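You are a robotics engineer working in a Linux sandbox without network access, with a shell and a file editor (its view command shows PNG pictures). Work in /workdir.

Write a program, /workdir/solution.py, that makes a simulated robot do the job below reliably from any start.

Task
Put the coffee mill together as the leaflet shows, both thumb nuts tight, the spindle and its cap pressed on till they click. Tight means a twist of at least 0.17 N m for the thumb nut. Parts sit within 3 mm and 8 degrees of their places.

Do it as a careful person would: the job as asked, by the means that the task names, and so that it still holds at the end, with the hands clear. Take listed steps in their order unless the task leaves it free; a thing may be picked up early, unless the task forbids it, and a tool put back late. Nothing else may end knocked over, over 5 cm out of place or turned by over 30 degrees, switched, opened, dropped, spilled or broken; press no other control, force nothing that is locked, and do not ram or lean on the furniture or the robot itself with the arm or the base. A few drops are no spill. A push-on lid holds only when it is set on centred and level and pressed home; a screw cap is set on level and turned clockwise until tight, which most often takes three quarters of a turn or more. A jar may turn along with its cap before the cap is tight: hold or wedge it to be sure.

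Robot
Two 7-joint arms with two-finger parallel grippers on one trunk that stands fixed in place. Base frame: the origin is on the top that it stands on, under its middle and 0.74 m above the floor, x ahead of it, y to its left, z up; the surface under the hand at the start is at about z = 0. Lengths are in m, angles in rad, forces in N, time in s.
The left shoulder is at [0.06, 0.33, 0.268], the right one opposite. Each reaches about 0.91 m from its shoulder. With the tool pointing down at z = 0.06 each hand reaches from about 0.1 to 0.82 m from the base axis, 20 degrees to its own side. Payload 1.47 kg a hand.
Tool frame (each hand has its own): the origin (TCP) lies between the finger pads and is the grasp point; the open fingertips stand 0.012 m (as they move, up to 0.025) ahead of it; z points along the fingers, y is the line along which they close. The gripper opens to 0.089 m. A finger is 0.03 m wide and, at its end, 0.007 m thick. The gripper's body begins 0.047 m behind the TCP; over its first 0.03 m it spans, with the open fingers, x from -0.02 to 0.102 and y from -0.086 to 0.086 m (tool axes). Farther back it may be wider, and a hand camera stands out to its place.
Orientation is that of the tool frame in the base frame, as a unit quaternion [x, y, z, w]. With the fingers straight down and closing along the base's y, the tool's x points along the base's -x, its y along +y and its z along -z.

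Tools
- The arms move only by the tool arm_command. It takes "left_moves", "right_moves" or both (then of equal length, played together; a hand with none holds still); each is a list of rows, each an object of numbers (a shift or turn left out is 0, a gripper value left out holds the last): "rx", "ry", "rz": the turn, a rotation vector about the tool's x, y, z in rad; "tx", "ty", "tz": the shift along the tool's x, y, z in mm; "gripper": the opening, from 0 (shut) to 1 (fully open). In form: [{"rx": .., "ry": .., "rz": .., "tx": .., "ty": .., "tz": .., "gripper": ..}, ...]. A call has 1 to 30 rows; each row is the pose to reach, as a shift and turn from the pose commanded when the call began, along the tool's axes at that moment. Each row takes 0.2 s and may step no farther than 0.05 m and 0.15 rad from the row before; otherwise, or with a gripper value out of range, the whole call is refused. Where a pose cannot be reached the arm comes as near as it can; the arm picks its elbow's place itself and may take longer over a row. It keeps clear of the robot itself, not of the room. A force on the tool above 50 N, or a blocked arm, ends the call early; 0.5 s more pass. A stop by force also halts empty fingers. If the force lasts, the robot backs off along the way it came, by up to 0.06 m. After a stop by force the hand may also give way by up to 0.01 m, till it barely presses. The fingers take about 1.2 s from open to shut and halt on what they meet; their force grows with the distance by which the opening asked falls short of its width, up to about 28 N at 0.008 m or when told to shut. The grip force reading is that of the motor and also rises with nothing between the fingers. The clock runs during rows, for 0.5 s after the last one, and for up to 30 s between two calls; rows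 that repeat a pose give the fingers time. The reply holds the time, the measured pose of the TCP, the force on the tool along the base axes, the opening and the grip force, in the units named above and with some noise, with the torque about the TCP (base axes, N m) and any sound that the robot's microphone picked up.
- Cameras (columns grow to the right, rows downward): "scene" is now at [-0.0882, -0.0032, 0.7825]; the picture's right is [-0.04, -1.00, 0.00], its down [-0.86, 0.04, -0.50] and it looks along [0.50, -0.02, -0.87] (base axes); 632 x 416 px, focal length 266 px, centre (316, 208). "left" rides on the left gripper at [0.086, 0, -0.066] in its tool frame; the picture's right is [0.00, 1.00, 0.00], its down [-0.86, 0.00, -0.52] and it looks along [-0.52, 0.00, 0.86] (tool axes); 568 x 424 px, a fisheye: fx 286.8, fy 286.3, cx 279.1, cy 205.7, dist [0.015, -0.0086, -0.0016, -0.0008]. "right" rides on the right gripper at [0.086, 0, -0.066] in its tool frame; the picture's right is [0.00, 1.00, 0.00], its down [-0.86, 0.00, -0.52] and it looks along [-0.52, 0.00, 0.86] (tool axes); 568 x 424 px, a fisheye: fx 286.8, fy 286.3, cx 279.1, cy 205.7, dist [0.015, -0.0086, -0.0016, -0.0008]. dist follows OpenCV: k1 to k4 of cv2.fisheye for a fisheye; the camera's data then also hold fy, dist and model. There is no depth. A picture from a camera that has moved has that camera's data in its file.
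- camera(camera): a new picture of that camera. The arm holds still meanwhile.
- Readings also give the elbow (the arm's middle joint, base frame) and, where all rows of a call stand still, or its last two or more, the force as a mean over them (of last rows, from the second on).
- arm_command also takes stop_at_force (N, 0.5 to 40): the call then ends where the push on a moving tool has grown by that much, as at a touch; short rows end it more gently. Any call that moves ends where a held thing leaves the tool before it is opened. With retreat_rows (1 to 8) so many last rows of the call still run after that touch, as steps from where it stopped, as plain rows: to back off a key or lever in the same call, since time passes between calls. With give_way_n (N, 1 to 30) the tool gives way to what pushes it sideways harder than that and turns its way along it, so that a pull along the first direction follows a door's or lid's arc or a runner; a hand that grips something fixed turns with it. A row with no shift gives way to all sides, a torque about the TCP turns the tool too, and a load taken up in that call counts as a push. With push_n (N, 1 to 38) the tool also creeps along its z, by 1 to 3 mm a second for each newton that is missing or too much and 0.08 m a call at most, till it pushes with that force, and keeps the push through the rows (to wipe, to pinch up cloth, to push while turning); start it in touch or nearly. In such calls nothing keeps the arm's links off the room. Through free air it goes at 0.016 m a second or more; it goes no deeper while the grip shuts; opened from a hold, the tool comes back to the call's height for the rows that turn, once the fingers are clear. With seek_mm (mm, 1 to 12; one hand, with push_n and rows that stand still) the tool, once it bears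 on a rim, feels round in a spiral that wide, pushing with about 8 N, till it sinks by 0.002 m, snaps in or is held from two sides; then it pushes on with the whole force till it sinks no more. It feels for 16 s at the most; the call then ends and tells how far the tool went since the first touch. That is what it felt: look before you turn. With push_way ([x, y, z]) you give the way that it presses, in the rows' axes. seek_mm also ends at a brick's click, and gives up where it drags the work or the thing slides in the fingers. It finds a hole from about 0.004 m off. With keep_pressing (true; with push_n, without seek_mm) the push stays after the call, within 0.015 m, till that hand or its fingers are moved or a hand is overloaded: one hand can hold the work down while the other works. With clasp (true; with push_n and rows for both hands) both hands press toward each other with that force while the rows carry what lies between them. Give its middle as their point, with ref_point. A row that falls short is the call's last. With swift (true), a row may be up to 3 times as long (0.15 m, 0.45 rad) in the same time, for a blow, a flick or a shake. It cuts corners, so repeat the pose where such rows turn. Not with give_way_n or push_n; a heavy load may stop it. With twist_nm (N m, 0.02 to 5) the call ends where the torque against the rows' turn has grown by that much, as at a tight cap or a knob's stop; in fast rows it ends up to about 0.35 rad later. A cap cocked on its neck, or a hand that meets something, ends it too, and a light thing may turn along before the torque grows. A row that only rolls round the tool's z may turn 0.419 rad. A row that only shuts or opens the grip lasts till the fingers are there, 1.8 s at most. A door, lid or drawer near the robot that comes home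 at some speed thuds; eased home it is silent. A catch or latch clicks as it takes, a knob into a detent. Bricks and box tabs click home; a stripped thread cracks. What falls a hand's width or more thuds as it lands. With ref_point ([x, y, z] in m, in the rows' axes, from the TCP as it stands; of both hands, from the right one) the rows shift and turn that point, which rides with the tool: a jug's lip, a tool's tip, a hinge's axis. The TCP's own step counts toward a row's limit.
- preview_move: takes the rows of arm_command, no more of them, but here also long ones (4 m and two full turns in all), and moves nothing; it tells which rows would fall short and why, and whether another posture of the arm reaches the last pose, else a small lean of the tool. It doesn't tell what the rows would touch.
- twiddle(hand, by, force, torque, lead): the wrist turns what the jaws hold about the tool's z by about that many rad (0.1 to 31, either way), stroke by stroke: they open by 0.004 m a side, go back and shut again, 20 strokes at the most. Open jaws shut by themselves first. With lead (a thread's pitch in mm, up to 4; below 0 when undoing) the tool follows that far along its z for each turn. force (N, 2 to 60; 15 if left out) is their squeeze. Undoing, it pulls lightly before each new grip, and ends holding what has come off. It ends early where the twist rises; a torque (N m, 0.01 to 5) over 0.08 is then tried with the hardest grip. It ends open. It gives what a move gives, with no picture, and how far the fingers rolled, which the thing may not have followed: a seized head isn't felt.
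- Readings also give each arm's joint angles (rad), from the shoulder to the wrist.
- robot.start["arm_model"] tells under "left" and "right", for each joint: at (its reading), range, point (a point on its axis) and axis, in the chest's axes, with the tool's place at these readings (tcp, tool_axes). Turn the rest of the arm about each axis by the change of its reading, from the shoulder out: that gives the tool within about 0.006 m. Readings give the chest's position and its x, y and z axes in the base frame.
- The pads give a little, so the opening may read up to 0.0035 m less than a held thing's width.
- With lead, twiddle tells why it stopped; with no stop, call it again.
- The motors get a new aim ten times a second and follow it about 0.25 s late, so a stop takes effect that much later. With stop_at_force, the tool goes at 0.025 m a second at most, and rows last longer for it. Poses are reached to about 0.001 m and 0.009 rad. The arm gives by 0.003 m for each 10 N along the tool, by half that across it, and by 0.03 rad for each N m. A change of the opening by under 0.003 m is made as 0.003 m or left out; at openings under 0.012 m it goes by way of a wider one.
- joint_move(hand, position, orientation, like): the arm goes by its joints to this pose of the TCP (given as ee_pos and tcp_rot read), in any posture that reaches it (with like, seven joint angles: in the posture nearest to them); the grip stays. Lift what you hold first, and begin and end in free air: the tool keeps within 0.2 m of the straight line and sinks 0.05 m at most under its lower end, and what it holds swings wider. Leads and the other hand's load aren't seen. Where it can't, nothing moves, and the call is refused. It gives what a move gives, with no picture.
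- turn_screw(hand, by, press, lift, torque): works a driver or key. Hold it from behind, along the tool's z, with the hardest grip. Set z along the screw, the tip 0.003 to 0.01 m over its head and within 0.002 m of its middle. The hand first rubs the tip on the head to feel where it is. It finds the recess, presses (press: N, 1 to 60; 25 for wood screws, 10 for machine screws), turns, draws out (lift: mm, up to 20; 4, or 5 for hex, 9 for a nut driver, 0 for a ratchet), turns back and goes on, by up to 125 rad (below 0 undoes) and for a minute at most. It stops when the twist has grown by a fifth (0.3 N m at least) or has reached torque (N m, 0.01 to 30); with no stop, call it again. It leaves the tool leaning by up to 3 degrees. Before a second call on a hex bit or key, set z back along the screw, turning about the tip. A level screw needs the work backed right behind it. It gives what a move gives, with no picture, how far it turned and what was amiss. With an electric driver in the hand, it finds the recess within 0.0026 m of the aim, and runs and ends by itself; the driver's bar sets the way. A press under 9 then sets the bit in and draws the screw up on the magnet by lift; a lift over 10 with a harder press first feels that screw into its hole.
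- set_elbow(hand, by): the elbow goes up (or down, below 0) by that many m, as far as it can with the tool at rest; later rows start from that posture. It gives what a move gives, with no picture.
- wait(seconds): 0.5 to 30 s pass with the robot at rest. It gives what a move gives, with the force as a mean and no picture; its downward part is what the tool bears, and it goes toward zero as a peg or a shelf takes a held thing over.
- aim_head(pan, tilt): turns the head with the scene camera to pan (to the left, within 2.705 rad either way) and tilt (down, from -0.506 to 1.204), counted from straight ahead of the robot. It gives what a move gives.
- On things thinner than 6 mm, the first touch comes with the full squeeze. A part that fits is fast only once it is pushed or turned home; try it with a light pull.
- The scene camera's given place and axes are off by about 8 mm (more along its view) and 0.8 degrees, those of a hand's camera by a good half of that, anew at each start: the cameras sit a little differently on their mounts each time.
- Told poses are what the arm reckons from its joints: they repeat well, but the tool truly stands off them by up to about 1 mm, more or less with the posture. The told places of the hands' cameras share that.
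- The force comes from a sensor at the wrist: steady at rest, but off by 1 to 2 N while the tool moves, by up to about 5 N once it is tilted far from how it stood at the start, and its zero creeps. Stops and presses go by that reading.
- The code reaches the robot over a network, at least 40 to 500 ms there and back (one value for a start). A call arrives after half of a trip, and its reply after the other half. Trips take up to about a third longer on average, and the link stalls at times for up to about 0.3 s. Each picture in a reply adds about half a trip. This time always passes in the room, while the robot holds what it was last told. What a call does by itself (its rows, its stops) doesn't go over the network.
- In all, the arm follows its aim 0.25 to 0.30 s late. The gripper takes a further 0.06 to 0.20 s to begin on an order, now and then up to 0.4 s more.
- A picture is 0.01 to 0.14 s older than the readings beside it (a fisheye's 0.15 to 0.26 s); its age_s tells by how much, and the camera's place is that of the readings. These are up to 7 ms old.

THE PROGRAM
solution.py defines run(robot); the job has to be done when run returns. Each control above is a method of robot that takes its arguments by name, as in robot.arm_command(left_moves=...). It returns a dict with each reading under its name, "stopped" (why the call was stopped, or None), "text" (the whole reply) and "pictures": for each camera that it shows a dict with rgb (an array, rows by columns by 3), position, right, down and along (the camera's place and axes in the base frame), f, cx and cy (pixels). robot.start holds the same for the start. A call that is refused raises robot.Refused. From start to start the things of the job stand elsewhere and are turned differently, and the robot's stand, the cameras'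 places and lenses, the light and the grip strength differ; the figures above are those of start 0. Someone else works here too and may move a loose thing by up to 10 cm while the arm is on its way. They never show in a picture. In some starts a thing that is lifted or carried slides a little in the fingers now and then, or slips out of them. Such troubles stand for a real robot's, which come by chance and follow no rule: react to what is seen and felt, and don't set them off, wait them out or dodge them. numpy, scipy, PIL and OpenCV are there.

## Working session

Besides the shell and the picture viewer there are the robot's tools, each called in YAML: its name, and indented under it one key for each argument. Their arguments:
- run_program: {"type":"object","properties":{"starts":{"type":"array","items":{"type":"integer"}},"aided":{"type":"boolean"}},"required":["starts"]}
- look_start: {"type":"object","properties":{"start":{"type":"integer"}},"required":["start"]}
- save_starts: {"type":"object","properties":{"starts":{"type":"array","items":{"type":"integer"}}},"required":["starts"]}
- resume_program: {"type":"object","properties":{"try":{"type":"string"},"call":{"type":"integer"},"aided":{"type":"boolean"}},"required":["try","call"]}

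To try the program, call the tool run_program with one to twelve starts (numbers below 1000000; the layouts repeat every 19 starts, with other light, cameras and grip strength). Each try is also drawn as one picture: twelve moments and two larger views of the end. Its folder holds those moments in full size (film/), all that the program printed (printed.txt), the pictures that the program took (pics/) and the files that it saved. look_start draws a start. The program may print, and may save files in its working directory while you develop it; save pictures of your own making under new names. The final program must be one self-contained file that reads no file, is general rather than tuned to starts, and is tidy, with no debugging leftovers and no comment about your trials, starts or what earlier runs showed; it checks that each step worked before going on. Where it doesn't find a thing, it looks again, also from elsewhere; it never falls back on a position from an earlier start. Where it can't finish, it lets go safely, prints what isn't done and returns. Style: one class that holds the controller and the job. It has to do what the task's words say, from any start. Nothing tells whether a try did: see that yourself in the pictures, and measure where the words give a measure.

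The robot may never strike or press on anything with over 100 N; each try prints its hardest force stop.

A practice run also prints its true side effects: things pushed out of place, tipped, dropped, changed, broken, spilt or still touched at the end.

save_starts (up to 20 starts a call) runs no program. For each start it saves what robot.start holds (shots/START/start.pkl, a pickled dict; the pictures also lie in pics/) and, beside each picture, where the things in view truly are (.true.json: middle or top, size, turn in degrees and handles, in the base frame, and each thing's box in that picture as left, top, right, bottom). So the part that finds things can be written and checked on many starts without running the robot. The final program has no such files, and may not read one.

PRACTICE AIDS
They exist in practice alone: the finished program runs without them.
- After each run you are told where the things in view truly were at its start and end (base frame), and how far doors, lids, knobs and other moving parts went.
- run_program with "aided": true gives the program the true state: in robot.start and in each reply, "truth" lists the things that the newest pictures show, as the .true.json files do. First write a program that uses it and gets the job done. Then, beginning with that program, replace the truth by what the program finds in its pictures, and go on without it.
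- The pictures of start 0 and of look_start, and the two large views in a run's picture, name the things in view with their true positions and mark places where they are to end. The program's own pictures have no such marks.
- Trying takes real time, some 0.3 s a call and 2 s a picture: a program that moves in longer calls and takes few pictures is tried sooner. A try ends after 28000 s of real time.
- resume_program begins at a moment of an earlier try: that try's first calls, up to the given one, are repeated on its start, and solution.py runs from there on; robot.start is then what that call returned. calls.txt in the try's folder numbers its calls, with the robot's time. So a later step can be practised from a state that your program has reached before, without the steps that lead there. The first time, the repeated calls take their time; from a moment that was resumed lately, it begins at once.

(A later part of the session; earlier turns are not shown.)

```bash
cd /workdir && ls && wc -l src/*
```

```text
__pycache__
build.py
camlib.py
dev.py
dev_full.py
dev_tip.py
devrun.py
dimfit.py
ed.py
fallback_028.py
final.py
gfit.py
joined.py
layouts.pkl
lg.sh
lib.py
mklay.py
pics
runs
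shots
solution.py
src
src_bak1
src_bak2
src_bak3
src_bak4
src_bak5
start0
sv.py
t_49.py
t_a.py
t_b2.py
t_bias.py
t_bias2.py
t_board.py
t_c.py
t_cal.py
t_cal2.py
t_case.py
t_col.py
t_cov.py
t_cr2.py
t_cr3.py
t_crank.py
t_det.py
t_dims.py
t_dims2.py
t_end.py
t_flip.py
t_flip2.py
t_flip3.py
t_grip.py
t_h.py
t_h2.py
t_h3.py
t_ik.py
t_keep.py
t_l2.py
t_land.py
t_leaf.py
t_ly.py
t_map.py
t_mast.py
t_mem.py
t_oa.py
t_open.py
t_p.py
t_park.py
t_pics.py
t_plan.py
t_poke.py
t_poke2.py
t_r.py
t_rel.py
t_ring.py
t_scene.py
t_seat.py
t_sl.py
t_sp.py
t_st.py
t_st2.py
t_stable.py
t_v.py
t_wall.py
t_why.py
t_why2.py
t_x.py
tl.py
v
   100 src/a_head.py
   120 src/b_shapes.py
   120 src/c_parts.py
   164 src/d_vision.py
    64 src/d_zcolour.py
   109 src/e_arm.py
   118 src/f_space.py
    76 src/f_zgrips.py
   314 src/g_motion.py
   123 src/h_find.py
   199 src/i_parts.py
    83 src/j_search.py
   176 src/k_handle.py
   477 src/l_work.py
  2243 total
```

```bash
cd /workdir && cat src/a_head.py src/b_shapes.py src/c_parts.py
```

```text
import itertools
import re
from collections import Counter
from contextlib import suppress
from functools import lru_cache
from types import SimpleNamespace as Record

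import cv2
import numpy as np
from scipy import ndimage, optimize, spatial
from scipy.spatial.transform import Rotation

EX, EY, EZ = np.eye(3)
DEG = np.pi / 180


# ---------------------------------------------------------------- rigid motions

def pose(at=(0, 0, 0), axes=None):
    T = np.eye(4)
    T[:3, 3] = at
    if axes is not None:
        T[:3, :3] = axes
    return T


def turn(vector):
    return Rotation.from_rotvec(np.asarray(vector, float)).as_matrix()


def turn_of(R):
    return Rotation.from_matrix(R[:3, :3]).as_rotvec()


def spin(vector):
    return pose(axes=turn(vector))


def shifted(T, by):
    return pose(by) @ T


def nudged(T, step):
    """T shifted by step[:3] and turned by step[3:], both along its own axes."""
    return T @ pose(step[:3], turn(step[3:]))


def inverse(T):
    return pose(-T[:3, :3].T @ T[:3, 3], T[:3, :3].T)


def step_between(A, B):
    D = inverse(A) @ B
    return np.r_[D[:3, 3], turn_of(D)]


def apply(T, points):
    return np.asarray(points, float) @ T[:3, :3].T + T[:3, 3]


def length(v):
    return np.sqrt(np.sum(np.square(v), -1))


def unit(v):
    v = np.asarray(v, float)
    return v / (length(v)[..., None] + 1e-12)


def level_way(heading):
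    return np.array([np.cos(heading), np.sin(heading), 0.0])


def heading_of(v):
    return np.arctan2(v[1], v[0])


def angle_between(a, b):
    return np.arccos(np.clip(unit(a) @ unit(b), -1, 1))


def swing(a, b):
    """The least turn that takes direction a to direction b."""
    axis = np.cross(a, b)
    if length(axis) < 1e-9:
        axis = np.cross(a, EX if abs(unit(a)[0]) < 0.9 else EY)
    return turn(unit(axis) * angle_between(a, b))


def upright(T, height=0.0):
    """The level pose at this height that is most like T."""
    return pose((T[0, 3], T[1, 3], height), turn(EZ * heading_of(T[:3, 0])))


def tool_axes(heading, lean=0.0):
    """Fingers down, the camera's side toward heading; lean tips the wrist toward that side."""
    x = level_way(heading)
    return np.c_[x, np.cross(-EZ, x), -EZ] @ turn(-lean * EY)


# ---------------------------------------------------------------- shapes

def block(x, y, z, stuff):
    low, high = np.array([x, y, z], float).T
    return Record(round=False, frame=pose((low + high) / 2), half=(high - low) / 2, stuff=stuff,
                  holes=[])


def tube(z, radius, stuff, bore=0.0, frame=np.eye(4)):
    """A cylinder or, with two radii, a cone along the frame's z."""
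    radii = np.broadcast_to(np.array(radius, float), 2)
    return Record(round=True, frame=frame @ pose((0, 0, np.mean(z))), radii=radii, stuff=stuff,
                  half=np.array([radii.max(), radii.max(), (z[1] - z[0]) / 2]),
                  holes=[(0.0, bore)] if bore else [])


def drilled(solid, *holes):
    solid.holes = list(holes)
    return solid


def depth_in(solid, points):
    """Roughly the distance of points from a solid's surface, above zero inside."""
    x, y, z = np.moveaxis((points - solid.frame[:3, 3]) @ solid.frame[:3, :3], -1, 0)
    depth = solid.half[2] - np.abs(z)
    if solid.round:
        share = np.clip(z / (2 * solid.half[2]) + 0.5, 0, 1)
        radius = solid.radii[0] + share * (solid.radii[1] - solid.radii[0])
        depth = np.minimum(depth, radius - np.sqrt(x * x + y * y))
    else:
        depth = np.minimum(depth, np.minimum(solid.half[0] - np.abs(x), solid.half[1] - np.abs(y)))
    for at, bore in solid.holes:
        depth = np.minimum(depth, np.sqrt((x - at) ** 2 + y * y) - bore)
    return depth


def depth_in_any(solids, points):
    return np.max([depth_in(s, points) for s in solids], axis=0)


def placed(solids, T):
    return [Record(**{**vars(s), "frame": T @ s.frame}) for s in solids]


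def hidden(solids, points, eye):
    """Which points the solids hide from the eye."""
    ways = unit(eye - points)
    out = np.zeros(len(points), bool)
    for s in solids:
        start = (points - s.frame[:3, 3]) @ s.frame[:3, :3]
        rate = ways @ s.frame[:3, :3] + 1e-9
        a, b = (-s.half - start) / rate, (s.half - start) / rate
        enter = np.maximum(np.minimum(a, b).max(1), 0.6)
        leave = np.minimum(np.maximum(a, b).min(1), length(eye - points))
        k = np.flatnonzero((leave > enter) & ~out)
        if len(k):
            along = enter[k, None] + (leave - enter)[k, None] * np.linspace(0.02, 0.98, 16)
            probes = points[k, None] + along[..., None] * ways[k, None]
            out[k] = (depth_in(s, probes) > 0.12).any(1)
    return out


def creases(solid, gap):
    """Points along a solid's edges, with their tangents."""
    rims = [(at, bore, side) for at, bore in solid.holes for side in (-1, 1)]
    if solid.round:
        rims += [(0, solid.radii[0], -1), (0, solid.radii[1], 1)]
    for at, radius, side in rims:
        a = np.linspace(0, 2 * np.pi, max(16, int(2 * np.pi * radius / gap)), endpoint=False)
        yield (np.c_[at + radius * np.cos(a), radius * np.sin(a), 0 * a + side * solid.half[2]],
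               np.c_[-np.sin(a), np.cos(a), 0 * a])
    if not solid.round:
        for axis, u, v in itertools.product(range(3), (-1, 1), (-1, 1)):
            n = max(1, int(2 * solid.half[axis] / gap))
            points = np.roll(np.c_[(np.arange(n) + 0.5) * 2 / n - 1, [u] * n, [v] * n], axis, 1)
            yield points * solid.half, np.tile(np.eye(3)[axis], (n, 1))


def flanks(solid, eye, gap):
    """Points along the two lines where a round solid's side turns away from the eye."""
    x, y, z = apply(inverse(solid.frame), eye)
    slope = (solid.radii[1] - solid.radii[0]) / (2 * solid.half[2])
    cosine = (solid.radii.mean() + slope * z) / (np.hypot(x, y) + 1e-9)
    n = int(2 * solid.half[2] / gap + 0.5)
    if abs(cosine) < 0.98 and n:
        h = ((np.arange(n) + 0.5) * 2 / n - 1) * solid.half[2]
        for side in (-1, 1):
            out = level_way(np.arctan2(y, x) + side * np.arccos(cosine))
            yield (np.outer(solid.radii.mean() + slope * h, out) + np.outer(h, EZ),
                   np.tile(unit(slope * out + EZ), (n, 1)))


def gathered(solids, curves):
    found = [(apply(s.frame, p), t @ s.frame[:3, :3].T) for s in solids for p, t in curves(s)]
    if not found:
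        return np.zeros((0, 3)), np.zeros((0, 3))
    return np.concatenate([p for p, _ in found]), np.concatenate([t for _, t in found])


def shape(*solids, gap=1.5):
    """A rigid thing made of solids, with the edges where its surface truly bends."""
    points, tangents = gathered(solids, lambda s: creases(s, gap))
    u = unit(np.cross(tangents, [0.31, 0.53, 0.79]))
    v = np.cross(tangents, u)
    a = np.linspace(0, 2 * np.pi, 24, endpoint=False)[:, None, None]
    filled = (depth_in_any(solids, points + 0.25 * (np.cos(a) * u + np.sin(a) * v)) > 0).mean(0)
    keep = (filled < 0.43) | ((filled > 0.62) & (filled < 0.9))
    return Record(solids=solids, gap=gap, points=points[keep], tangents=tangents[keep],
                  round=all(s.round for s in solids),
                  middle=(points.min(0) + points.max(0)) / 2, hull=points)


def outline(thing, eye):
    """The edges of a thing that an eye, given in the thing's frame, can see."""
    side, along = gathered([s for s in thing.solids if s.round], lambda s: flanks(s, eye, thing.gap))
    points, tangents = np.r_[thing.points, side], np.r_[thing.tangents, along]
    seen = ~hidden(thing.solids, points, eye)
    return points[seen], tangents[seen]


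# ---------------------------------------------------------------- the mill and what lies around it

POST = 44.0
BOARD = block((-125, 125), (-110, 110), (0, 8), "blue")
KNOB = pose((0, 0, 17.5)) @ spin(-EY * np.pi / 2)

# The case's x runs from post to post and its drawer opens toward -y. Each part's z points up as it
# is to sit, from its underside.
SHAPES = {
    "case": shape(
        block((-64.7, 64.7), (-64.7, 64.7), (5, 11), "green"),
        block((-52.3, -29.6), (-51.5, 51.5), (11, 53.8), "green"),
        block((29.6, 52.3), (-51.5, 51.5), (11, 53.8), "green"),
        block((-29.6, 29.6), (40, 51.5), (11, 53.8), "green"),
        block((-55.75, 55.75), (-55.75, 55.75), (53.8, 60.2), "green"),
        tube((60.2, 71.4), 30.7, "dark", bore=24.9),
        tube((60.2, 71.4), 8.65, "dark", bore=4.2),
        *[tube((60.2, 142.9), 2.6, "steel", frame=pose((x, 0, 0))) for x in (-POST, POST)], gap=3),
    "drawer": shape(
        block((-19, 67), (-28, 28), (0, 3.5), "wood"),
        block((-19, 67), (-28, -24.7), (3.5, 36.5), "wood"),
        block((-19, 67), (24.7, 28), (3.5, 36.5), "wood"),
        block((63.7, 67), (-24.7, 24.7), (3.5, 36.5), "wood"),
        block((-19, -15.7), (-24.7, 24.7), (3.5, 36.5), "wood"),
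        block((-24, -19), (-29, 29), (0, 38), "brown"),
        tube((24, 32.5), 3.4, "brass", frame=KNOB), tube((32.5, 41.5), 7.3, "brass", frame=KNOB), gap=3),
    "spindle": shape(tube((0, 109.5), 3.8, "steel"), gap=2),
    "cone": shape(tube((0, 14.7), (15, 9.3), "dark", bore=4.6), tube((14.7, 23.8), 9.2, "dark", bore=4.6)),
    "ring": shape(tube((0, 23.8), 23.8, "steel", bore=18.7), gap=2),
    "spring": shape(tube((0, 21.2), 6.9, "steel", bore=4.9)),
    "washer": shape(tube((0, 3.6), 11.8, "brass", bore=4.8)),
    "hopper": shape(tube((0, 14), 30.1, "copper", bore=24.6), tube((14, 50.4), 30.1, "copper", bore=28.3),
                    gap=2.5),
    "bridge": shape(drilled(block((-56.3, 56.3), (-12, 12), (0, 6.8), "green"),
                            (-POST, 3.7), (0, 4.6), (POST, 3.7)), gap=2),
    "nut": shape(tube((0, 4), 6.5, "brass", bore=3.4), tube((4, 14), 12.1, "brass", bore=3.4)),
    "collar": shape(tube((0, 17.6), 14.9, "dark", bore=4.6)),
    "crank": shape(tube((0, 11.8), 9.9, "steel", bore=4.4), block((8, 82.6), (-5, 5), (3, 5.5), "steel"),
                   tube((5.5, 25), 2.7, "steel", frame=pose((76, 0, 0))), gap=2),
    "cap": shape(tube((0, 10.6), 8.55, "brass", bore=4), tube((10.6, 13.2), 6.5, "brass"),
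                 tube((13.2, 16.8), (8.55, 5.5), "brass")),
    "grip": shape(tube((0, 12), (9.5, 8.4), "brown", bore=3.3), tube((12, 23.3), (8.4, 12.25), "brown"),
                  tube((23.3, 30.2), 12.25, "brown"), tube((30.2, 35), (12.25, 7), "brown")),
    "board": shape(BOARD, gap=4),
    "burr board": shape(
        BOARD, tube((8, 33.5), 13, "blue", bore=4.6, frame=pose((80, 80, 0))),
        tube((8, 18), 3.5, "blue", frame=pose((-5, 5, 0))), tube((8, 19.5), 3.5, "blue", frame=pose((-5, -70, 0))),
        tube((8, 16), 7, "blue", frame=pose((-5, -70, 0))), gap=4),
    "crank board": shape(
        BOARD, *[block((x - 2.7, x + 2.7), (y - 15, y + 15), (8, 16), "blue")
                 for x, y in ((-67, 80), (-23, 80), (-84, -70), (-22, -70))],
        tube((8, 20), 2.4, "blue", frame=pose((85, -69, 0))), gap=4),
    "table": shape(block((-403, 403), (-603, 603), (-1, 0), "wood"), gap=20),
    "leaflet": shape(*placed([block((0, 1), (-210, 210), (0, 302), "paper")], spin(EY * 29.3 * DEG)), gap=10),
}

# The parts that come on a stand of their own, with their places on each board.
STANDS = {"burr board": {"spindle": (80, 80, 8), "spring": (-5, 5, 8), "washer": (-5, -70, 16)},
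          "crank board": {"bridge": (-45, 80, 16)}}

# The leaflet's steps in order: where each part is to sit on the case, and the heights of its underside
# at which it has to pass a rim on its way down.
STEPS = {name: Record(kind=name.split()[-1], pose=pose(at, turn(EZ * np.pi / 2 * (name == "drawer"))),
                      rims=np.array([*rims, at[2]]) - at[2], way=max([*rims, at[2]]) - at[2])
         for name, at, *rims in (
             ("drawer", (0, -33, 12)), ("spindle", (0, 0, 60), 71.4), ("cone", (0, 0, 72), 169.5),
             ("ring", (0, 0, 60.3), 169.5, 71.4), ("spring", (0, 0, 96), 169.5), ("washer", (0, 0, 117.6), 169.5),
             ("hopper", (0, 0, 72), 169.5, 83), ("bridge", (0, 0, 122.3), 169.5, 143),
             ("first nut", (-POST, 0, 135.2), 143), ("second nut", (POST, 0, 135.2), 143),
             ("collar", (0, 0, 129.4), 169.5), ("crank", (0, 0, 147.3), 169.5), ("cap", (0, 0, 160.3), 169.5),
             ("grip", (76, 0, 152.8), 172.3))}
HOVER = 19.0

# How far the drawer stands out when it is set on the case's ledge, and when it is let go.
ALL_OUT, HALF_OUT = 95.0, 41.0
GRIP_SEAT = inverse(STEPS["crank"].pose) @ STEPS["grip"].pose
HUB = pose(5.9 * EZ)

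# The crank's hub has play on the spindle, so its arm hangs by these angles: bare, and under the cap.
BARE_DROOP, CAPPED_DROOP = 5.5 * DEG, 2.4 * DEG

# The posts' pitch, the height of a thumb nut that is down on the bridge, and the twist to tighten it to.
PITCH, NUT_DOWN, TIGHT = 1.0, 129.2, 0.25

# The parts that click home, with the forces to try on them while they are in the fingers.
PRESSES = {"spindle": (18,), "cap": (12, 18)}

# Where each part is held: its width between the fingers, and the heights that have this width.
WAISTS = {"drawer": (56.3, 8, 36), "spindle": (8, 52, 100), "cone": (18.4, 18, 23.8), "ring": (47.6, 0, 23.8),
          "spring": (14, 0, 22), "washer": (23.6, 0, 3.6), "hopper": (60.2, 0, 50), "bridge": (24, 0, 6.8),
          "nut": (24.2, 4, 14), "collar": (29.8, 0, 17.6), "crank": (19.8, 0, 11.8), "cap": (17.1, 0, 13),
          "grip": (24.5, 22, 31)}
CONE_FOOT = 29.5, 0, 5.5
SAME_BOTH_ENDS = ("spindle", "ring", "spring", "washer", "collar", "bridge")


def middle_of(part):
    return apply(part.pose, SHAPES[part.kind].middle)


def top_of(part):
    hull = apply(part.pose, SHAPES[part.kind].hull)
    return hull[hull[:, 2] > hull[:, 2].max() - 1].mean(0)


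def end_over_end(kind):
    middle = pose(SHAPES[kind].middle)
    return middle @ spin(EY * np.pi) @ inverse(middle)


def hanging_crank(heading, droop):
    """The crank's pose on the case, with the rim of its hub on the collar."""
    return STEPS["crank"].pose @ pose(9.9 * droop * EZ) @ HUB @ spin(heading * EZ) @ spin(droop * EY) @ inverse(HUB)


def odd_tilts(kind):
    """The tilts besides upright at which a part may be found."""
    return {"drawer": (10, -10), "crank": (180, 90, -90), "bridge": (90,), "spindle": (90,),
            "spring": (30, 90), "washer": (20,), "hopper": (12, 90, 180), "ring": (18, 90),
            "collar": (24, 48, 90)}.get(kind, (24, 48, 90, 180))
```

```bash
cd /workdir && cat src/d_vision.py src/d_zcolour.py src/e_arm.py
```

```text
# ---------------------------------------------------------------- pictures

EDGE_SCALE = 10000


def make_view(picture, hand):
    """A picture with its lens, its told place and its field of edge directions."""
    rgb = picture["rgb"].astype(np.float32)
    smooth = cv2.GaussianBlur(rgb, (0, 0), 0.7)
    tone = np.log(smooth + 14)
    gx = cv2.Scharr(tone, -1, 1, 0) / 32
    gy = cv2.Scharr(tone, -1, 0, 1) / 32
    xx, yy, xy = (gx * gx).mean(2), (gy * gy).mean(2), (gx * gy).mean(2)
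    floor = 0.022 ** 2 + 2 * np.median(xx + yy)
    axes = Rotation.from_matrix(np.c_[picture["right"], picture["down"], picture["along"]])
    edges = np.dstack([xx - yy, 2 * xy]) / (xx + yy + floor)[..., None]
    return Record(hand=hand, rgb=smooth, floor=floor, fields={0: np.int16(EDGE_SCALE * edges)},
                  told=pose(1000 * np.asarray(picture["position"]), axes.as_matrix()),
                  focal=np.array([picture["f"], picture.get("fy", picture["f"])]),
                  centre=np.array([picture["cx"], picture["cy"]]), dist=picture.get("dist"),
                  blinds=[])


def recamera(view, error):
    return Record(**{**vars(view), "camera": view.camera @ error})


def project(view, points):
    c = (points - view.camera[:3, 3]) @ view.camera[:3, :3]
    radius = np.hypot(c[..., 0], c[..., 1]) + 1e-9
    angle = np.arctan2(radius, c[..., 2])
    if view.dist is None:
        spread = np.tan(np.minimum(angle, 1.4))
    else:
        spread = angle * np.polyval([*view.dist[::-1], 1], np.minimum(angle, 1.4) ** 2)
    return c[..., :2] * (spread / radius)[..., None] * view.focal + view.centre


def in_picture(view, pixels, margin=4):
    size = np.array(view.rgb.shape[1::-1])
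    inside = np.all((pixels > margin) & (pixels < size - 1 - margin), -1)
    return inside if view.dist is None else inside & (length(pixels - view.centre) < 290)


def sample(image, pixels):
    """The image's values at pixels, given as rows of rows."""
    return cv2.remap(image, pixels.astype(np.float32), None, cv2.INTER_LINEAR,
                     borderMode=cv2.BORDER_REPLICATE)


def traces(view, thing, T, others=()):
    """The thing's edges in a view: points, pixels, normals, and how the pixels move with the points."""
    eye = view.camera[:3, 3]
    points, tangents = outline(thing, apply(inverse(T), eye))
    points, tangents = apply(T, points), tangents @ T[:3, :3].T
    pixels = project(view, points)
    keep = in_picture(view, pixels) & ~hidden([*view.blinds, *others], points, eye)
    keep &= length(np.cross(tangents, unit(points - eye))) > 0.25
    points, tangents, pixels = points[keep], tangents[keep], pixels[keep]
    rates = (project(view, points[:, None] + 0.05 * np.eye(3)) - pixels[:, None]) / 0.05
    along = np.einsum("nk,nkd->nd", tangents, rates)
    normals = unit(along[:, ::-1] * [1, -1])
    return Record(points=points, pixels=pixels, normals=normals, rates=rates,
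                  across=np.einsum("nkd,nd->nk", rates, normals))


def grid(reach, step):
    """Level shifts that cover a square or, with two reaches, an oblong."""
    x, y = (np.arange(-int(r / step), int(r / step) + 1) * step for r in np.broadcast_to(reach, 2))
    return np.stack(np.meshgrid(x, y, [0.0]), -1).reshape(-1, 3)


def project_shifted(view, points, shifts):
    """The pixels of points for each shift; for a small thing, from how its middle's surroundings move."""
    middle = points.mean(0)
    if len(shifts) < 20 or length(points - middle).max() > 70:
        return project(view, points + shifts[:, None])
    probes = middle + np.r_[np.zeros((1, 3)), np.eye(3)]
    moves = project(view, probes + shifts[:, None]) - project(view, probes)
    return project(view, points) + moves[:, :1] + (points - middle) @ (moves[:, 1:] - moves[:, :1])


def agreement(view, thing, T, shifts, blur=0.0):
    """How well the thing's edges lie along those in the view, for each shift of its pose."""
    trace = traces(view, thing, T)
    if len(trace.points) < 8:
        return np.zeros(len(shifts))
    blur = round(2 * blur) / 2
    if blur not in view.fields:
        view.fields[blur] = cv2.GaussianBlur(view.fields[0], (0, 0), blur)
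    x, y = trace.normals.T
    found = sample(view.fields[blur], project_shifted(view, trace.points, shifts))
    return (found[..., 0] @ (x * x - y * y) + found[..., 1] @ (2 * x * y)) / (EDGE_SCALE * len(x))


def best_match(views, thing, poses, shifts, blur):
    """The shifted pose, of all those given, that agrees best with the views."""
    scores = np.array([sum((agreement(v, thing, T, shifts, blur) for v in views), -1e-9 * length(shifts))
                       for T in poses])
    i, k = np.unravel_index(np.argmax(scores), scores.shape)
    return shifted(poses[i], shifts[k])


def edge_peaks(view, trace, reach):
    """For each traced point, the offsets along its normal at which edges lie, and their strengths."""
    steps = np.arange(-reach - 1.5, reach + 1.6, 0.5)
    normals = trace.normals[:, None]
    lines = trace.pixels[:, None] + steps[:, None] * normals
    sideways = normals[..., ::-1] * [1, -1]
    colour = sum(sample(view.rgb, lines + k * sideways) for k in (-1.2, 0, 1.2)) / 3
    change = colour[:, 2:] - colour[:, :-2]
    size = length(change)
    before, here, after = size[:, :-2], size[:, 1:-1], size[:, 2:]
    offsets = steps[2:-2] + np.clip(0.25 * (after - before) / (2 * here - before - after + 1e-6), -0.3, 0.3)
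    contrast = np.mean((change / (colour[:, 1:-1] + 14))[:, 1:-1] ** 2, -1)
    strength = contrast / (contrast + view.floor) * ((here >= before) & (here > after))
    best = np.argsort(-strength, 1)[:, :5]
    return np.take_along_axis(offsets, best, 1), np.take_along_axis(strength, best, 1) ** 2


def sliding(by, turning=1e-4):
    """The slack of a thing that can only slide and turn on a level top."""
    return [by, by, 0.01, 1e-4, 1e-4, turning]


def fit(views, thing, T, slack, reach=(6, 3, 2), others=(), pivot=np.eye(4), lens=None):
    """Moves a thing till its edges lie on those in the views.

    slack is how far it may stray from T: three lengths and three angles along the axes of pivot, a
    frame in the thing. With lens, a like set of six, the common error of the cameras is found too.
    """
    T = prior = T @ pivot
    stiffness = 1 / np.square(np.r_[slack, [1e-6] * 6 if lens is None else lens])
    error, support, count = np.eye(4), 0.0, 0
    for span in reach:
        rows, offsets, strengths = [], [], []
        for view in views:
            view = recamera(view, error)
            trace = traces(view, thing, T @ inverse(pivot), others)
            if len(trace.points):
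                pulls = [(trace.across @ F[:3, :3], apply(inverse(F), trace.points)) for F in (T, view.camera)]
                own, eye = (np.c_[a, np.cross(p, a)] for a, p in pulls)
                rows.append(np.c_[own, -eye])
                peaks = edge_peaks(view, trace, span)
                offsets.append(peaks[0])
                strengths.append(peaks[1])
        if not rows:
            break
        J, offsets, strengths = map(np.concatenate, (rows, offsets, strengths))
        strayed = np.r_[step_between(prior, T), step_between(np.eye(4), error)]
        step = np.zeros(12)
        for width in np.geomspace(0.6 * span, max(0.2 * span, 0.55), 8):
            misses = offsets - (J @ step)[:, None]
            odds = strengths * np.exp(-0.5 * (misses / width) ** 2)
            weights = odds / (odds.sum(1, keepdims=True) + 0.15)
            trust = weights.sum(1) / (3 * width) ** 2
            H = (J.T * trust) @ J + np.diag(stiffness)
            pull = J.T @ (weights * misses).sum(1) / (3 * width) ** 2
            step += np.linalg.solve(H, pull - stiffness * (strayed + step))
        T, error = nudged(T, step[:6]), nudged(error, step[6:])
        support, count = float(odds.max(1).mean()), len(J)
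    return Record(pose=T @ inverse(pivot), support=support, count=count, error=error)


# ---------------------------------------------------------------- colours

# Each stuff's brightness, redness and blueness against the table's wood, and how widely they stray.
COLOURS = {"table": ((0, 0, 0), (0.16, 0.04, 0.06)), "shade": ((-0.3, 0, 0), (0.12, 0.03, 0.05)),
           "blue": ((-0.1, -0.47, 0.55), (0.3, 0.09, 0.11)),
           "green": ((-0.5, -0.5, 0.0), (0.35, 0.13, 0.12)), "brass": ((0, 0.04, -0.6), (0.55, 0.1, 0.22)),
           "dark": ((-0.8, -0.15, 0.2), (0.35, 0.09, 0.11)), "steel": ((0, -0.18, 0.22), (0.55, 0.06, 0.08)),
           "brown": ((-0.6, 0.07, 0.0), (0.3, 0.08, 0.12)), "copper": ((-0.8, 0.5, -0.4), (0.6, 0.2, 0.25)),
           "wood": ((-0.35, 0.1, -0.17), (0.55, 0.05, 0.09))}


def tints(rgb):
    tone = np.log(rgb + 6)
    return np.stack([tone.mean(-1), tone[..., 0] - tone[..., 1], tone[..., 2] - tone[..., 1]], -1)


def likeness(view, stuff, pixels):
    """The odds that pixels show this stuff rather than the table or a board."""
    if stuff not in view.fields:
        tint = tints(view.rgb) - view.wood

        def density(name):
            mean, spread = np.float32(COLOURS[name])
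            return (1 + np.square((tint - mean) / spread) @ np.float32([0.2] * 3)) ** -4 / spread.prod()

        own, rivals = density(stuff), [name for name in ("table", "shade", "blue") if name != stuff]
        view.fields[stuff] = np.uint8(255 * own / (own + 6 + sum(map(density, rivals))) + 0.5)
    return sample(view.fields[stuff], pixels) / 255


@lru_cache(None)
def innards(kind):
    """Points inside a thing, away from its edges, by stuff."""
    points = {}
    for solid in SHAPES[kind].solids:
        drawn = apply(solid.frame, np.random.default_rng(0).uniform(-1, 1, (int(20 + solid.half.prod() ** 0.5), 3))
                      * solid.half)
        points.setdefault(solid.stuff, []).append(drawn[depth_in(solid, drawn) > 0.7])
    return {stuff: np.random.default_rng(0).permutation(np.concatenate(p))[:40] for stuff, p in points.items()}


def colour_match(view, kind, T, shifts):
    """How much of a thing, for each shift of its pose, shows its own colours."""
    return np.mean([likeness(view, stuff, project_shifted(view, apply(T, points), shifts)).mean(1)
                    for stuff, points in innards(kind).items()], 0)


def rating(views, kind, T, shifts=np.zeros((1, 3)), blur=0.0):
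    """How well a part at a pose suits the views in edges and colour, for each shift of the pose."""
    return sum(agreement(v, SHAPES[kind], T, shifts, blur) + 0.3 * colour_match(v, kind, T, shifts)
               for v in views) / len(views)


def attitudes(kind, tilts):
    """Turns of a part that tip its z by each of the tilts, toward all sides."""
    found = []
    for tilt in tilts:
        if not SHAPES[kind].round:
            headings = range(0, 180 if kind == "bridge" else 360, 8)
            found += [turn(EZ * a * DEG) @ turn(EX * tilt * DEG) for a in headings]
        else:
            count = int(1 + min(length(SHAPES[kind].hull).max(), 60) * 0.8 * abs(np.sin(tilt * DEG)))
            found += [turn(EZ * a * 2 * np.pi / count) @ turn(EY * tilt * DEG) for a in range(count)]
    return found
# ---------------------------------------------------------------- the robot's own body

HANDS = ("left", "right")
SIDE = {"left": 1, "right": -1}
UPPER_ARM, FOREARM, WRIST = np.array([[52.5, 0, 293], [-77.5, 0, 342.5], [-76, 0, 247]])
JOINT_LOW = np.array([-3.05, -2.02, -3.05, -0.05, -3.05, -1.65, -3.05])
JOINT_HIGH = np.array([3.05, 2.05, 3.05, 3.15, 3.05, 3.10, 3.05])
FLANGE = turn(EZ * np.pi)
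MOUNT = pose((86.4, 0, -65.9), turn(-0.5428 * EY) @ turn(EZ * np.pi / 2))
LENS_SLACK = np.array([4, 4, 4, 0.012, 0.012, 0.012])
WIDEST = 88.7

# The case's rounded edges make it seem farther from a camera than it is, by this much.
ROUNDING = pose((0, -0.3, 1.0))


def shoulder(hand):
    return np.array([60.0, 330.0 * SIDE[hand], 268.0])


def joint_signs(hand):
    return np.array([-SIDE[hand], 1, -SIDE[hand], 1, -SIDE[hand], 1, -SIDE[hand]])


def turns(axis, angles):
    return Rotation.from_rotvec(np.outer(angles, axis)).as_matrix()


def arm_frames(hand, joints):
    """For rows of joint angles: the tool's poses, and balls (middle, radius) that fill the arm."""
    q = np.atleast_2d(joints) * joint_signs(hand)
    upper = turns(EZ, q[:, 0]) @ turns(EY, q[:, 1]) @ turns(EZ, q[:, 2])
    fore = upper @ turns(EY, q[:, 3])
    last = fore @ turns(EZ, q[:, 4]) @ turns(EY, q[:, 5])
    start = shoulder(hand)
    elbow = start + upper @ UPPER_ARM
    wrist = elbow + fore @ FOREARM
    tools = np.tile(np.eye(4), (len(q), 1, 1))
    tools[:, :3, :3] = last @ turns(EZ, q[:, 6]) @ FLANGE
    tools[:, :3, 3] = wrist + last @ WRIST
    balls = [(start + upper @ [0, 0, 220], 70), (elbow, 75), (elbow + fore @ [-70, 0, 70], 65),
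             (elbow + fore @ [-77, 0, 160], 55), (elbow + fore @ [-77, 0, 250], 55), (wrist, 55),
             (wrist + last @ [-76, 0, -20], 50), (wrist + last @ [-76, 0, 50], 48)]
    return tools, np.stack([b for b, _ in balls], 1), np.array([r for _, r in balls])


def postures(hand, T):
    """All joint angles that put the tool at T, for the last joint in small steps."""
    q7 = np.tile(np.arange(-2.9, 2.91, 0.05), 2)
    branch = np.repeat([1, -1], len(q7) // 2)
    last = T[:3, :3] @ FLANGE.T @ turns(EZ, -q7)
    to_wrist = T[:3, 3] - last @ WRIST - shoulder(hand)
    a, b = length(UPPER_ARM), length(FOREARM)
    bend = (length(to_wrist) ** 2 - a * a - b * b) / (2 * a * b)
    q4 = np.arccos(np.clip(bend, -1, 1)) + angle_between(UPPER_ARM, FOREARM)
    elbow = turns(EY, q4)
    u1 = unit(UPPER_ARM + elbow @ FOREARM)
    u3 = np.cross(u1, EY)
    way, pin = unit(to_wrist), last[:, :, 1]
    shared = (way * pin).sum(1)
    e1 = pin - shared[:, None] * way
    swivel = -shared * (elbow[:, :, 2] * u1).sum(1) / ((elbow[:, :, 2] * u3).sum(1) * length(e1) + 1e-12)
    psi = branch * np.arccos(np.clip(swivel, -1, 1))
    n = np.cos(psi)[:, None] * unit(e1) + np.sin(psi)[:, None] * np.cross(way, unit(e1))
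    upper = np.stack([way, np.cross(n, way), n], 2) @ np.stack([u1, 0 * u1 + EY, u3], 1)
    rest = (upper @ elbow).transpose(0, 2, 1) @ last
    q = np.c_[np.arctan2(upper[:, 1, 2], upper[:, 0, 2]), np.arccos(np.clip(upper[:, 2, 2], -1, 1)),
              np.arctan2(upper[:, 2, 1], -upper[:, 2, 0]), q4, np.arctan2(-rest[:, 0, 1], rest[:, 1, 1]),
              np.arctan2(-rest[:, 2, 0], rest[:, 2, 2]), q7]
    q = q[(np.abs(bend) < 0.97) & (np.abs(swivel) < 1)]
    other = q * [1, -1, 1, 1, 1, 1, 1] - np.pi * np.sign(q) * [1, 0, 1, 0, 0, 0, 0]
    q = np.r_[q, other] * joint_signs(hand)
    return q[np.all((q > JOINT_LOW + 0.1) & (q < JOINT_HIGH - 0.1), 1)]


def rest_pose(hand, height=460):
    return pose((310, 325 * SIDE[hand], height), tool_axes(-SIDE[hand] * np.pi / 2))


@lru_cache(None)
def rest_joints(hand):
    q = postures(hand, rest_pose(hand))
    return q[np.argmin(q[:, 2] ** 2 + q[:, 4] ** 2 + (q[:, 5] < 0))]


def tip_reach(opening):
    """How far the fingertips stand ahead of the TCP."""
    return np.sqrt(55 ** 2 - (opening / 2 - 9) ** 2) - 29.9


@lru_cache(None)
def gripper(opening):
    """The hand's solids in the tool frame, at an opening in whole millimetres."""
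    tip, y = tip_reach(opening), opening / 2
    solids = [block((-21, 29), (-54, 54), (-80, -47), "hand"),
              block((-38, 38), (-52, 52), (-165, -80), "hand"),
              block((-60, -30), (-20, 20), (-126, -79), "hand"),
              block((72, 112), (-17, 17), (-104, -62), "hand"),
              block((30, 80), (-7, 7), (-130, -88), "hand")]
    knuckle = 56 + 0.36 * opening
    for s in (-1, 1):
        solids += [block((-15, 15), sorted((s * y, s * (y + 7))), (tip - 11, tip), "finger"),
                   block((-15, 15), sorted((s * y, s * (y + 13.5))), (tip - 39, tip - 10), "finger"),
                   block((-16, 16), sorted((s * (y + 4), s * (y + 20))), (tip - 66, tip - 39), "finger"),
                   block((-8, 8), sorted((s * (y + 18), s * (y + 36))), (tip - 75, tip - 48), "finger"),
                   block((-8, 8), sorted((s * (y + 30), s * (knuckle + 2))), (tip - 95, tip - 59), "finger")]
    return solids
```

```bash
cd /workdir && cat src/f_space.py src/f_zgrips.py
```

```text
# ---------------------------------------------------------------- keeping clear

def skin(solids, gap):
    """Points on solids, near enough to each other to show where they meet others."""
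    def curves(s):
        yield from creases(s, gap)
        if s.round:
            a = np.linspace(0, 2 * np.pi, max(6, int(2 * np.pi * s.half[0] / gap)), endpoint=False)
            for z in np.arange(gap - s.half[2], s.half[2], gap):
                ring = np.c_[np.cos(a), np.sin(a), 0 * a] * np.interp(z, [-s.half[2], s.half[2]], s.radii)
                yield ring + z * EZ, ring
        else:
            corners = np.array(list(itertools.product((-1, 1), repeat=3))) * s.half
            yield corners, corners
    return gathered(solids, curves)[0]


def body(solids, gap=5.0):
    points = skin(solids, gap)
    return Record(solids=list(solids), points=points, low=points.min(0), high=points.max(0))


def moved(thing, T):
    points = apply(T, thing.points)
    return Record(solids=placed(thing.solids, T), points=points, low=points.min(0), high=points.max(0))


def joined(*things):
    points = np.concatenate([thing.points for thing in things])
    return Record(solids=[s for thing in things for s in thing.solids], points=points,
                  low=points.min(0), high=points.max(0))


@lru_cache(None)
def part_body(kind):
    return body(SHAPES[kind].solids)


@lru_cache(None)
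def hand_body(opening):
    return body(gripper(opening), 9.0)


def clearance(thing, poses, obstacles, enough=25.0):
    """The least gap, up to enough, between a body at any of the poses and the obstacles."""
    points = np.concatenate([apply(T, thing.points) for T in poses])
    low, high = points.min(0) - enough, points.max(0) + enough
    gap, near = enough, []
    for o in obstacles:
        if np.all(o.low < high) and np.all(o.high > low):
            close = points[np.all((points > o.low - enough) & (points < o.high + enough), 1)]
            if len(close):
                gap = min(gap, -depth_in_any(o.solids, close).max())
            near.append(o.points[np.all((o.points > low) & (o.points < high), 1)])
    if near and gap > 0:
        near = np.concatenate(near)
        near = np.concatenate([apply(inverse(T), near) for T in poses])
        near = near[np.all((near > thing.low - enough) & (near < thing.high + enough), 1)]
        if len(near):
            gap = min(gap, -depth_in_any(thing.solids, near).max())
    return gap


def line(A, B, gap=12.0):
    """Poses along the straight way from A to B."""
    step = step_between(A, B)
    count = int(max(length(step[:3]), 100 * length(step[3:])) / gap) + 2
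    return [nudged(A, share * step) for share in np.linspace(0, 1, count)]


def way_out(load, T, height, obstacles):
    """A free pose, at this height or T's own, that a hand gets to straight from T; or None.

    Where it must, the way slants: away from the robot's own frame if that is near, else toward it.
    """
    feet = [(T[:3, 3] - foot) * [1, 1, 0] for foot in (*map(shoulder, HANDS), -20 * EX)]
    away = min(feet, key=length)
    for by in (0, 35, 80) if length(away) < 260 else (0, -35):
        free = shifted(T, max(0, height - T[2, 3]) * EZ + by * unit(away))
        if clearance(load, [free], obstacles, 16) >= 16:
            gap = clearance(load, line(T, free, 20)[1:], obstacles, 3)
            if gap >= 3 or gap > clearance(load, [T], obstacles, 3):
                return free
    return None


def column(hand, margin=0):
    """An arm's foot and shoulder, with a margin round them."""
    solids = [tube((0, 15), 66, "robot"), tube((15, 170), 54 + min(1.2 * margin, 54), "robot"),
              tube((170, 345 + margin), 66 + margin, "robot"), block((-115, -40), (-32, 32), (10, 100), "robot")]
    return body(placed(solids, pose(shoulder(hand) * [1, 1, 0])), 25)


def other_hand(hand):
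    return HANDS[1 - HANDS.index(hand)]


def slabs(*spans):
    return [body([block(*span, "room")], 2000) for span in spans]


MAST = body([tube((0, 85), 51, "robot"), block((-110, 70), (-27, 27), (80, 111), "robot"),
             block((-70, 12), (-20, 20), (110, 800), "robot")], 12)
FRAME = [*map(column, HANDS), MAST]

# The robot keeps each arm a little off its own column and well off the other's.
KEEP_OFF = {hand: [column(hand, 8), column(other_hand(hand), 63), MAST] for hand in HANDS}
FLOOR = slabs(((-900, 1500), (-1500, 1500), (-300, 0)))

# What stands around the table, counted from its middle: the far wall, the left wall with its
# window and sill, and the things on the counter to the right.
SURROUNDINGS = slabs(((400, 1500), (-1500, 1500), (0, 1500)), ((-50, 500), (600, 1500), (0, 1500)),
                     ((-1200, 500), (600, 1500), (0, 240)), ((-1200, 500), (690, 1500), (0, 1500)),
                     ((-1200, 10), (548, 700), (160, 245)), ((-1200, 500), (-1500, -690), (0, 320)))

# Places on the left half of the table to look at, each with the camera's side and slant in degrees.
MAIN_PLACES = (90, 160, 20, 12), (400, 200, 180, 12), (480, 380, 180, 12), (280, 400, 0, 12)
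FAR_PLACES = (60, 480, -20, 35), (620, 330, 180, 30), (-30, 170, -20, 35), (300, 60, 90, 20), (330, 520, -90, 25)
# ---------------------------------------------------------------- ways to hold a part

LEANS = (0, 9, 14, -14, 19, 25, -25, 35, -35, 45, -45, -55)


def turnings(kind):
    """The turns that leave a part as it is: about its own z and, for some, end over end."""
    step = 15 if SHAPES[kind].round else 180 if kind == "bridge" else 360
    flips = [np.eye(4), end_over_end(kind)] if kind in SAME_BOTH_ENDS else [np.eye(4)]
    return [flip @ spin(EZ * a * DEG) for flip in flips for a in range(0, 360, step)]


def rest_tilts(kind, from_below):
    """The tilts at which a part may be set down; one that is upside down is righted by stages."""
    if kind == "spindle":
        return (90,)
    return (75, 90, 120) if from_below else (0, 35, 90) if kind == "crank" else (0, 90)


@lru_cache(None)
def grips(kind, from_below=False):
    """Tool poses in a part's frame that close across its waist, the best ones first.

    Each has its pivot: a frame between the pads, with the part's z and the fingers closing along y.
    """
    width, low, high = CONE_FOOT if from_below and kind == "cone" else WAISTS[kind]
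    tip, span = tip_reach(width), high - low
    waist = np.outer(np.linspace(low, high, 49), EZ)
    flip = pose((low + high) * EZ, turn(np.pi * EY)) if from_below else np.eye(4)
    heights = [low - 3, low - 1.5, *(high - d for d in (48, 36, 27, 20, 15, 12, 9, 7, 5.5) if d < span), low]
    sides = np.arange(0, 360, {"crank": 30, "drawer": 180}.get(kind, 360)) * DEG
    lengthwise = itertools.product(sides, LEANS, heights, (0, 10, -10), [0])
    crosswise = itertools.product(sides, (65, -65, 78, -78, 90, -90, 104, -104), [(low + high) / 2],
                                  (0, -16) if kind == "crank" else (0, 10, -10), {min(width / 2 - 1.5, 7), 2})
    found = []
    for side, lean, height, aside, depth in (*lengthwise, *crosswise):
        G = flip @ pose(height * EZ, tool_axes(side, lean * DEG)) @ pose((aside * np.sign(lean), 0, depth - tip))
        x, _, z = apply(inverse(G), waist).T
        between = (np.abs(x) < 14) & (z < tip + 0.01) & (z > tip - 36)
        overlap = span * between.mean()
        if (overlap >= min(3.5 if aside < -10 else 5, 0.9 * span) and (lean or not aside) and (span < 12 or height >= low)
                and clearance(hand_body(round(width + 2)), [G], [part_body(kind)], 1) > 0.2):
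            firmness = min(overlap + max(0, low - height), 30)
            cost = (0.25 * bool(lean) + abs(lean) / 25 + 0.015 * abs(aside) + 5 / firmness
                    + 0.4 * abs(np.sin(side)) + 0.2 * (depth == 2))
            found.append(Record(pose=G, width=width, side=side, lean=lean, cost=cost, from_below=from_below,
                                pivot=pose(waist[between].mean(0), turn(side * EZ))))
    return sorted(found, key=lambda g: g.cost)


def fingertips_at(point):
    """Poses in which the shut fingers have their lowest edge at a point."""
    for heading, lean in itertools.product(range(0, 360, 30), (0, 20, -20, 35)):
        axes = tool_axes(heading * DEG, lean * DEG)
        points = hand_body(0).points @ axes.T
        yield pose(point - points[points[:, 2] < points[:, 2].min() + 0.5].mean(0), axes)


def likely_hole(aims, landings, spread):
    """Where to try next, after a part aimed at some points has landed on a rim at others.

    The hole is near the first aim but under none of the landings, and since rims are rounded a part
    sinks the deeper the nearer to the hole it lands.
    """
    spots = grid(4, 0.2) + aims[0]

    def caught(at):
        return 0.85 * np.exp(-(length((spots - at)[:, :2]) / 0.65) ** 4)

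    odds = (1 + length((spots - aims[0]) / [0.9, 0.55, 1] / spread) ** 2 / 6) ** -4
    for aim, at in zip(aims, landings):
        odds *= (1 - caught(at)) * (1 - 0.5 * caught(aim))
    heights = landings[:, 2]
    misses = heights - 0.65 * np.minimum(length((spots[:, None] - landings)[..., :2]), 3)
    odds *= 0.2 + np.exp(len(heights) * (heights.var() - misses.var(1)) / (2 * 0.38 ** 2))
    return max(spots[odds >= 0.05 * odds.max()], key=lambda spot: odds @ caught(spot))
```

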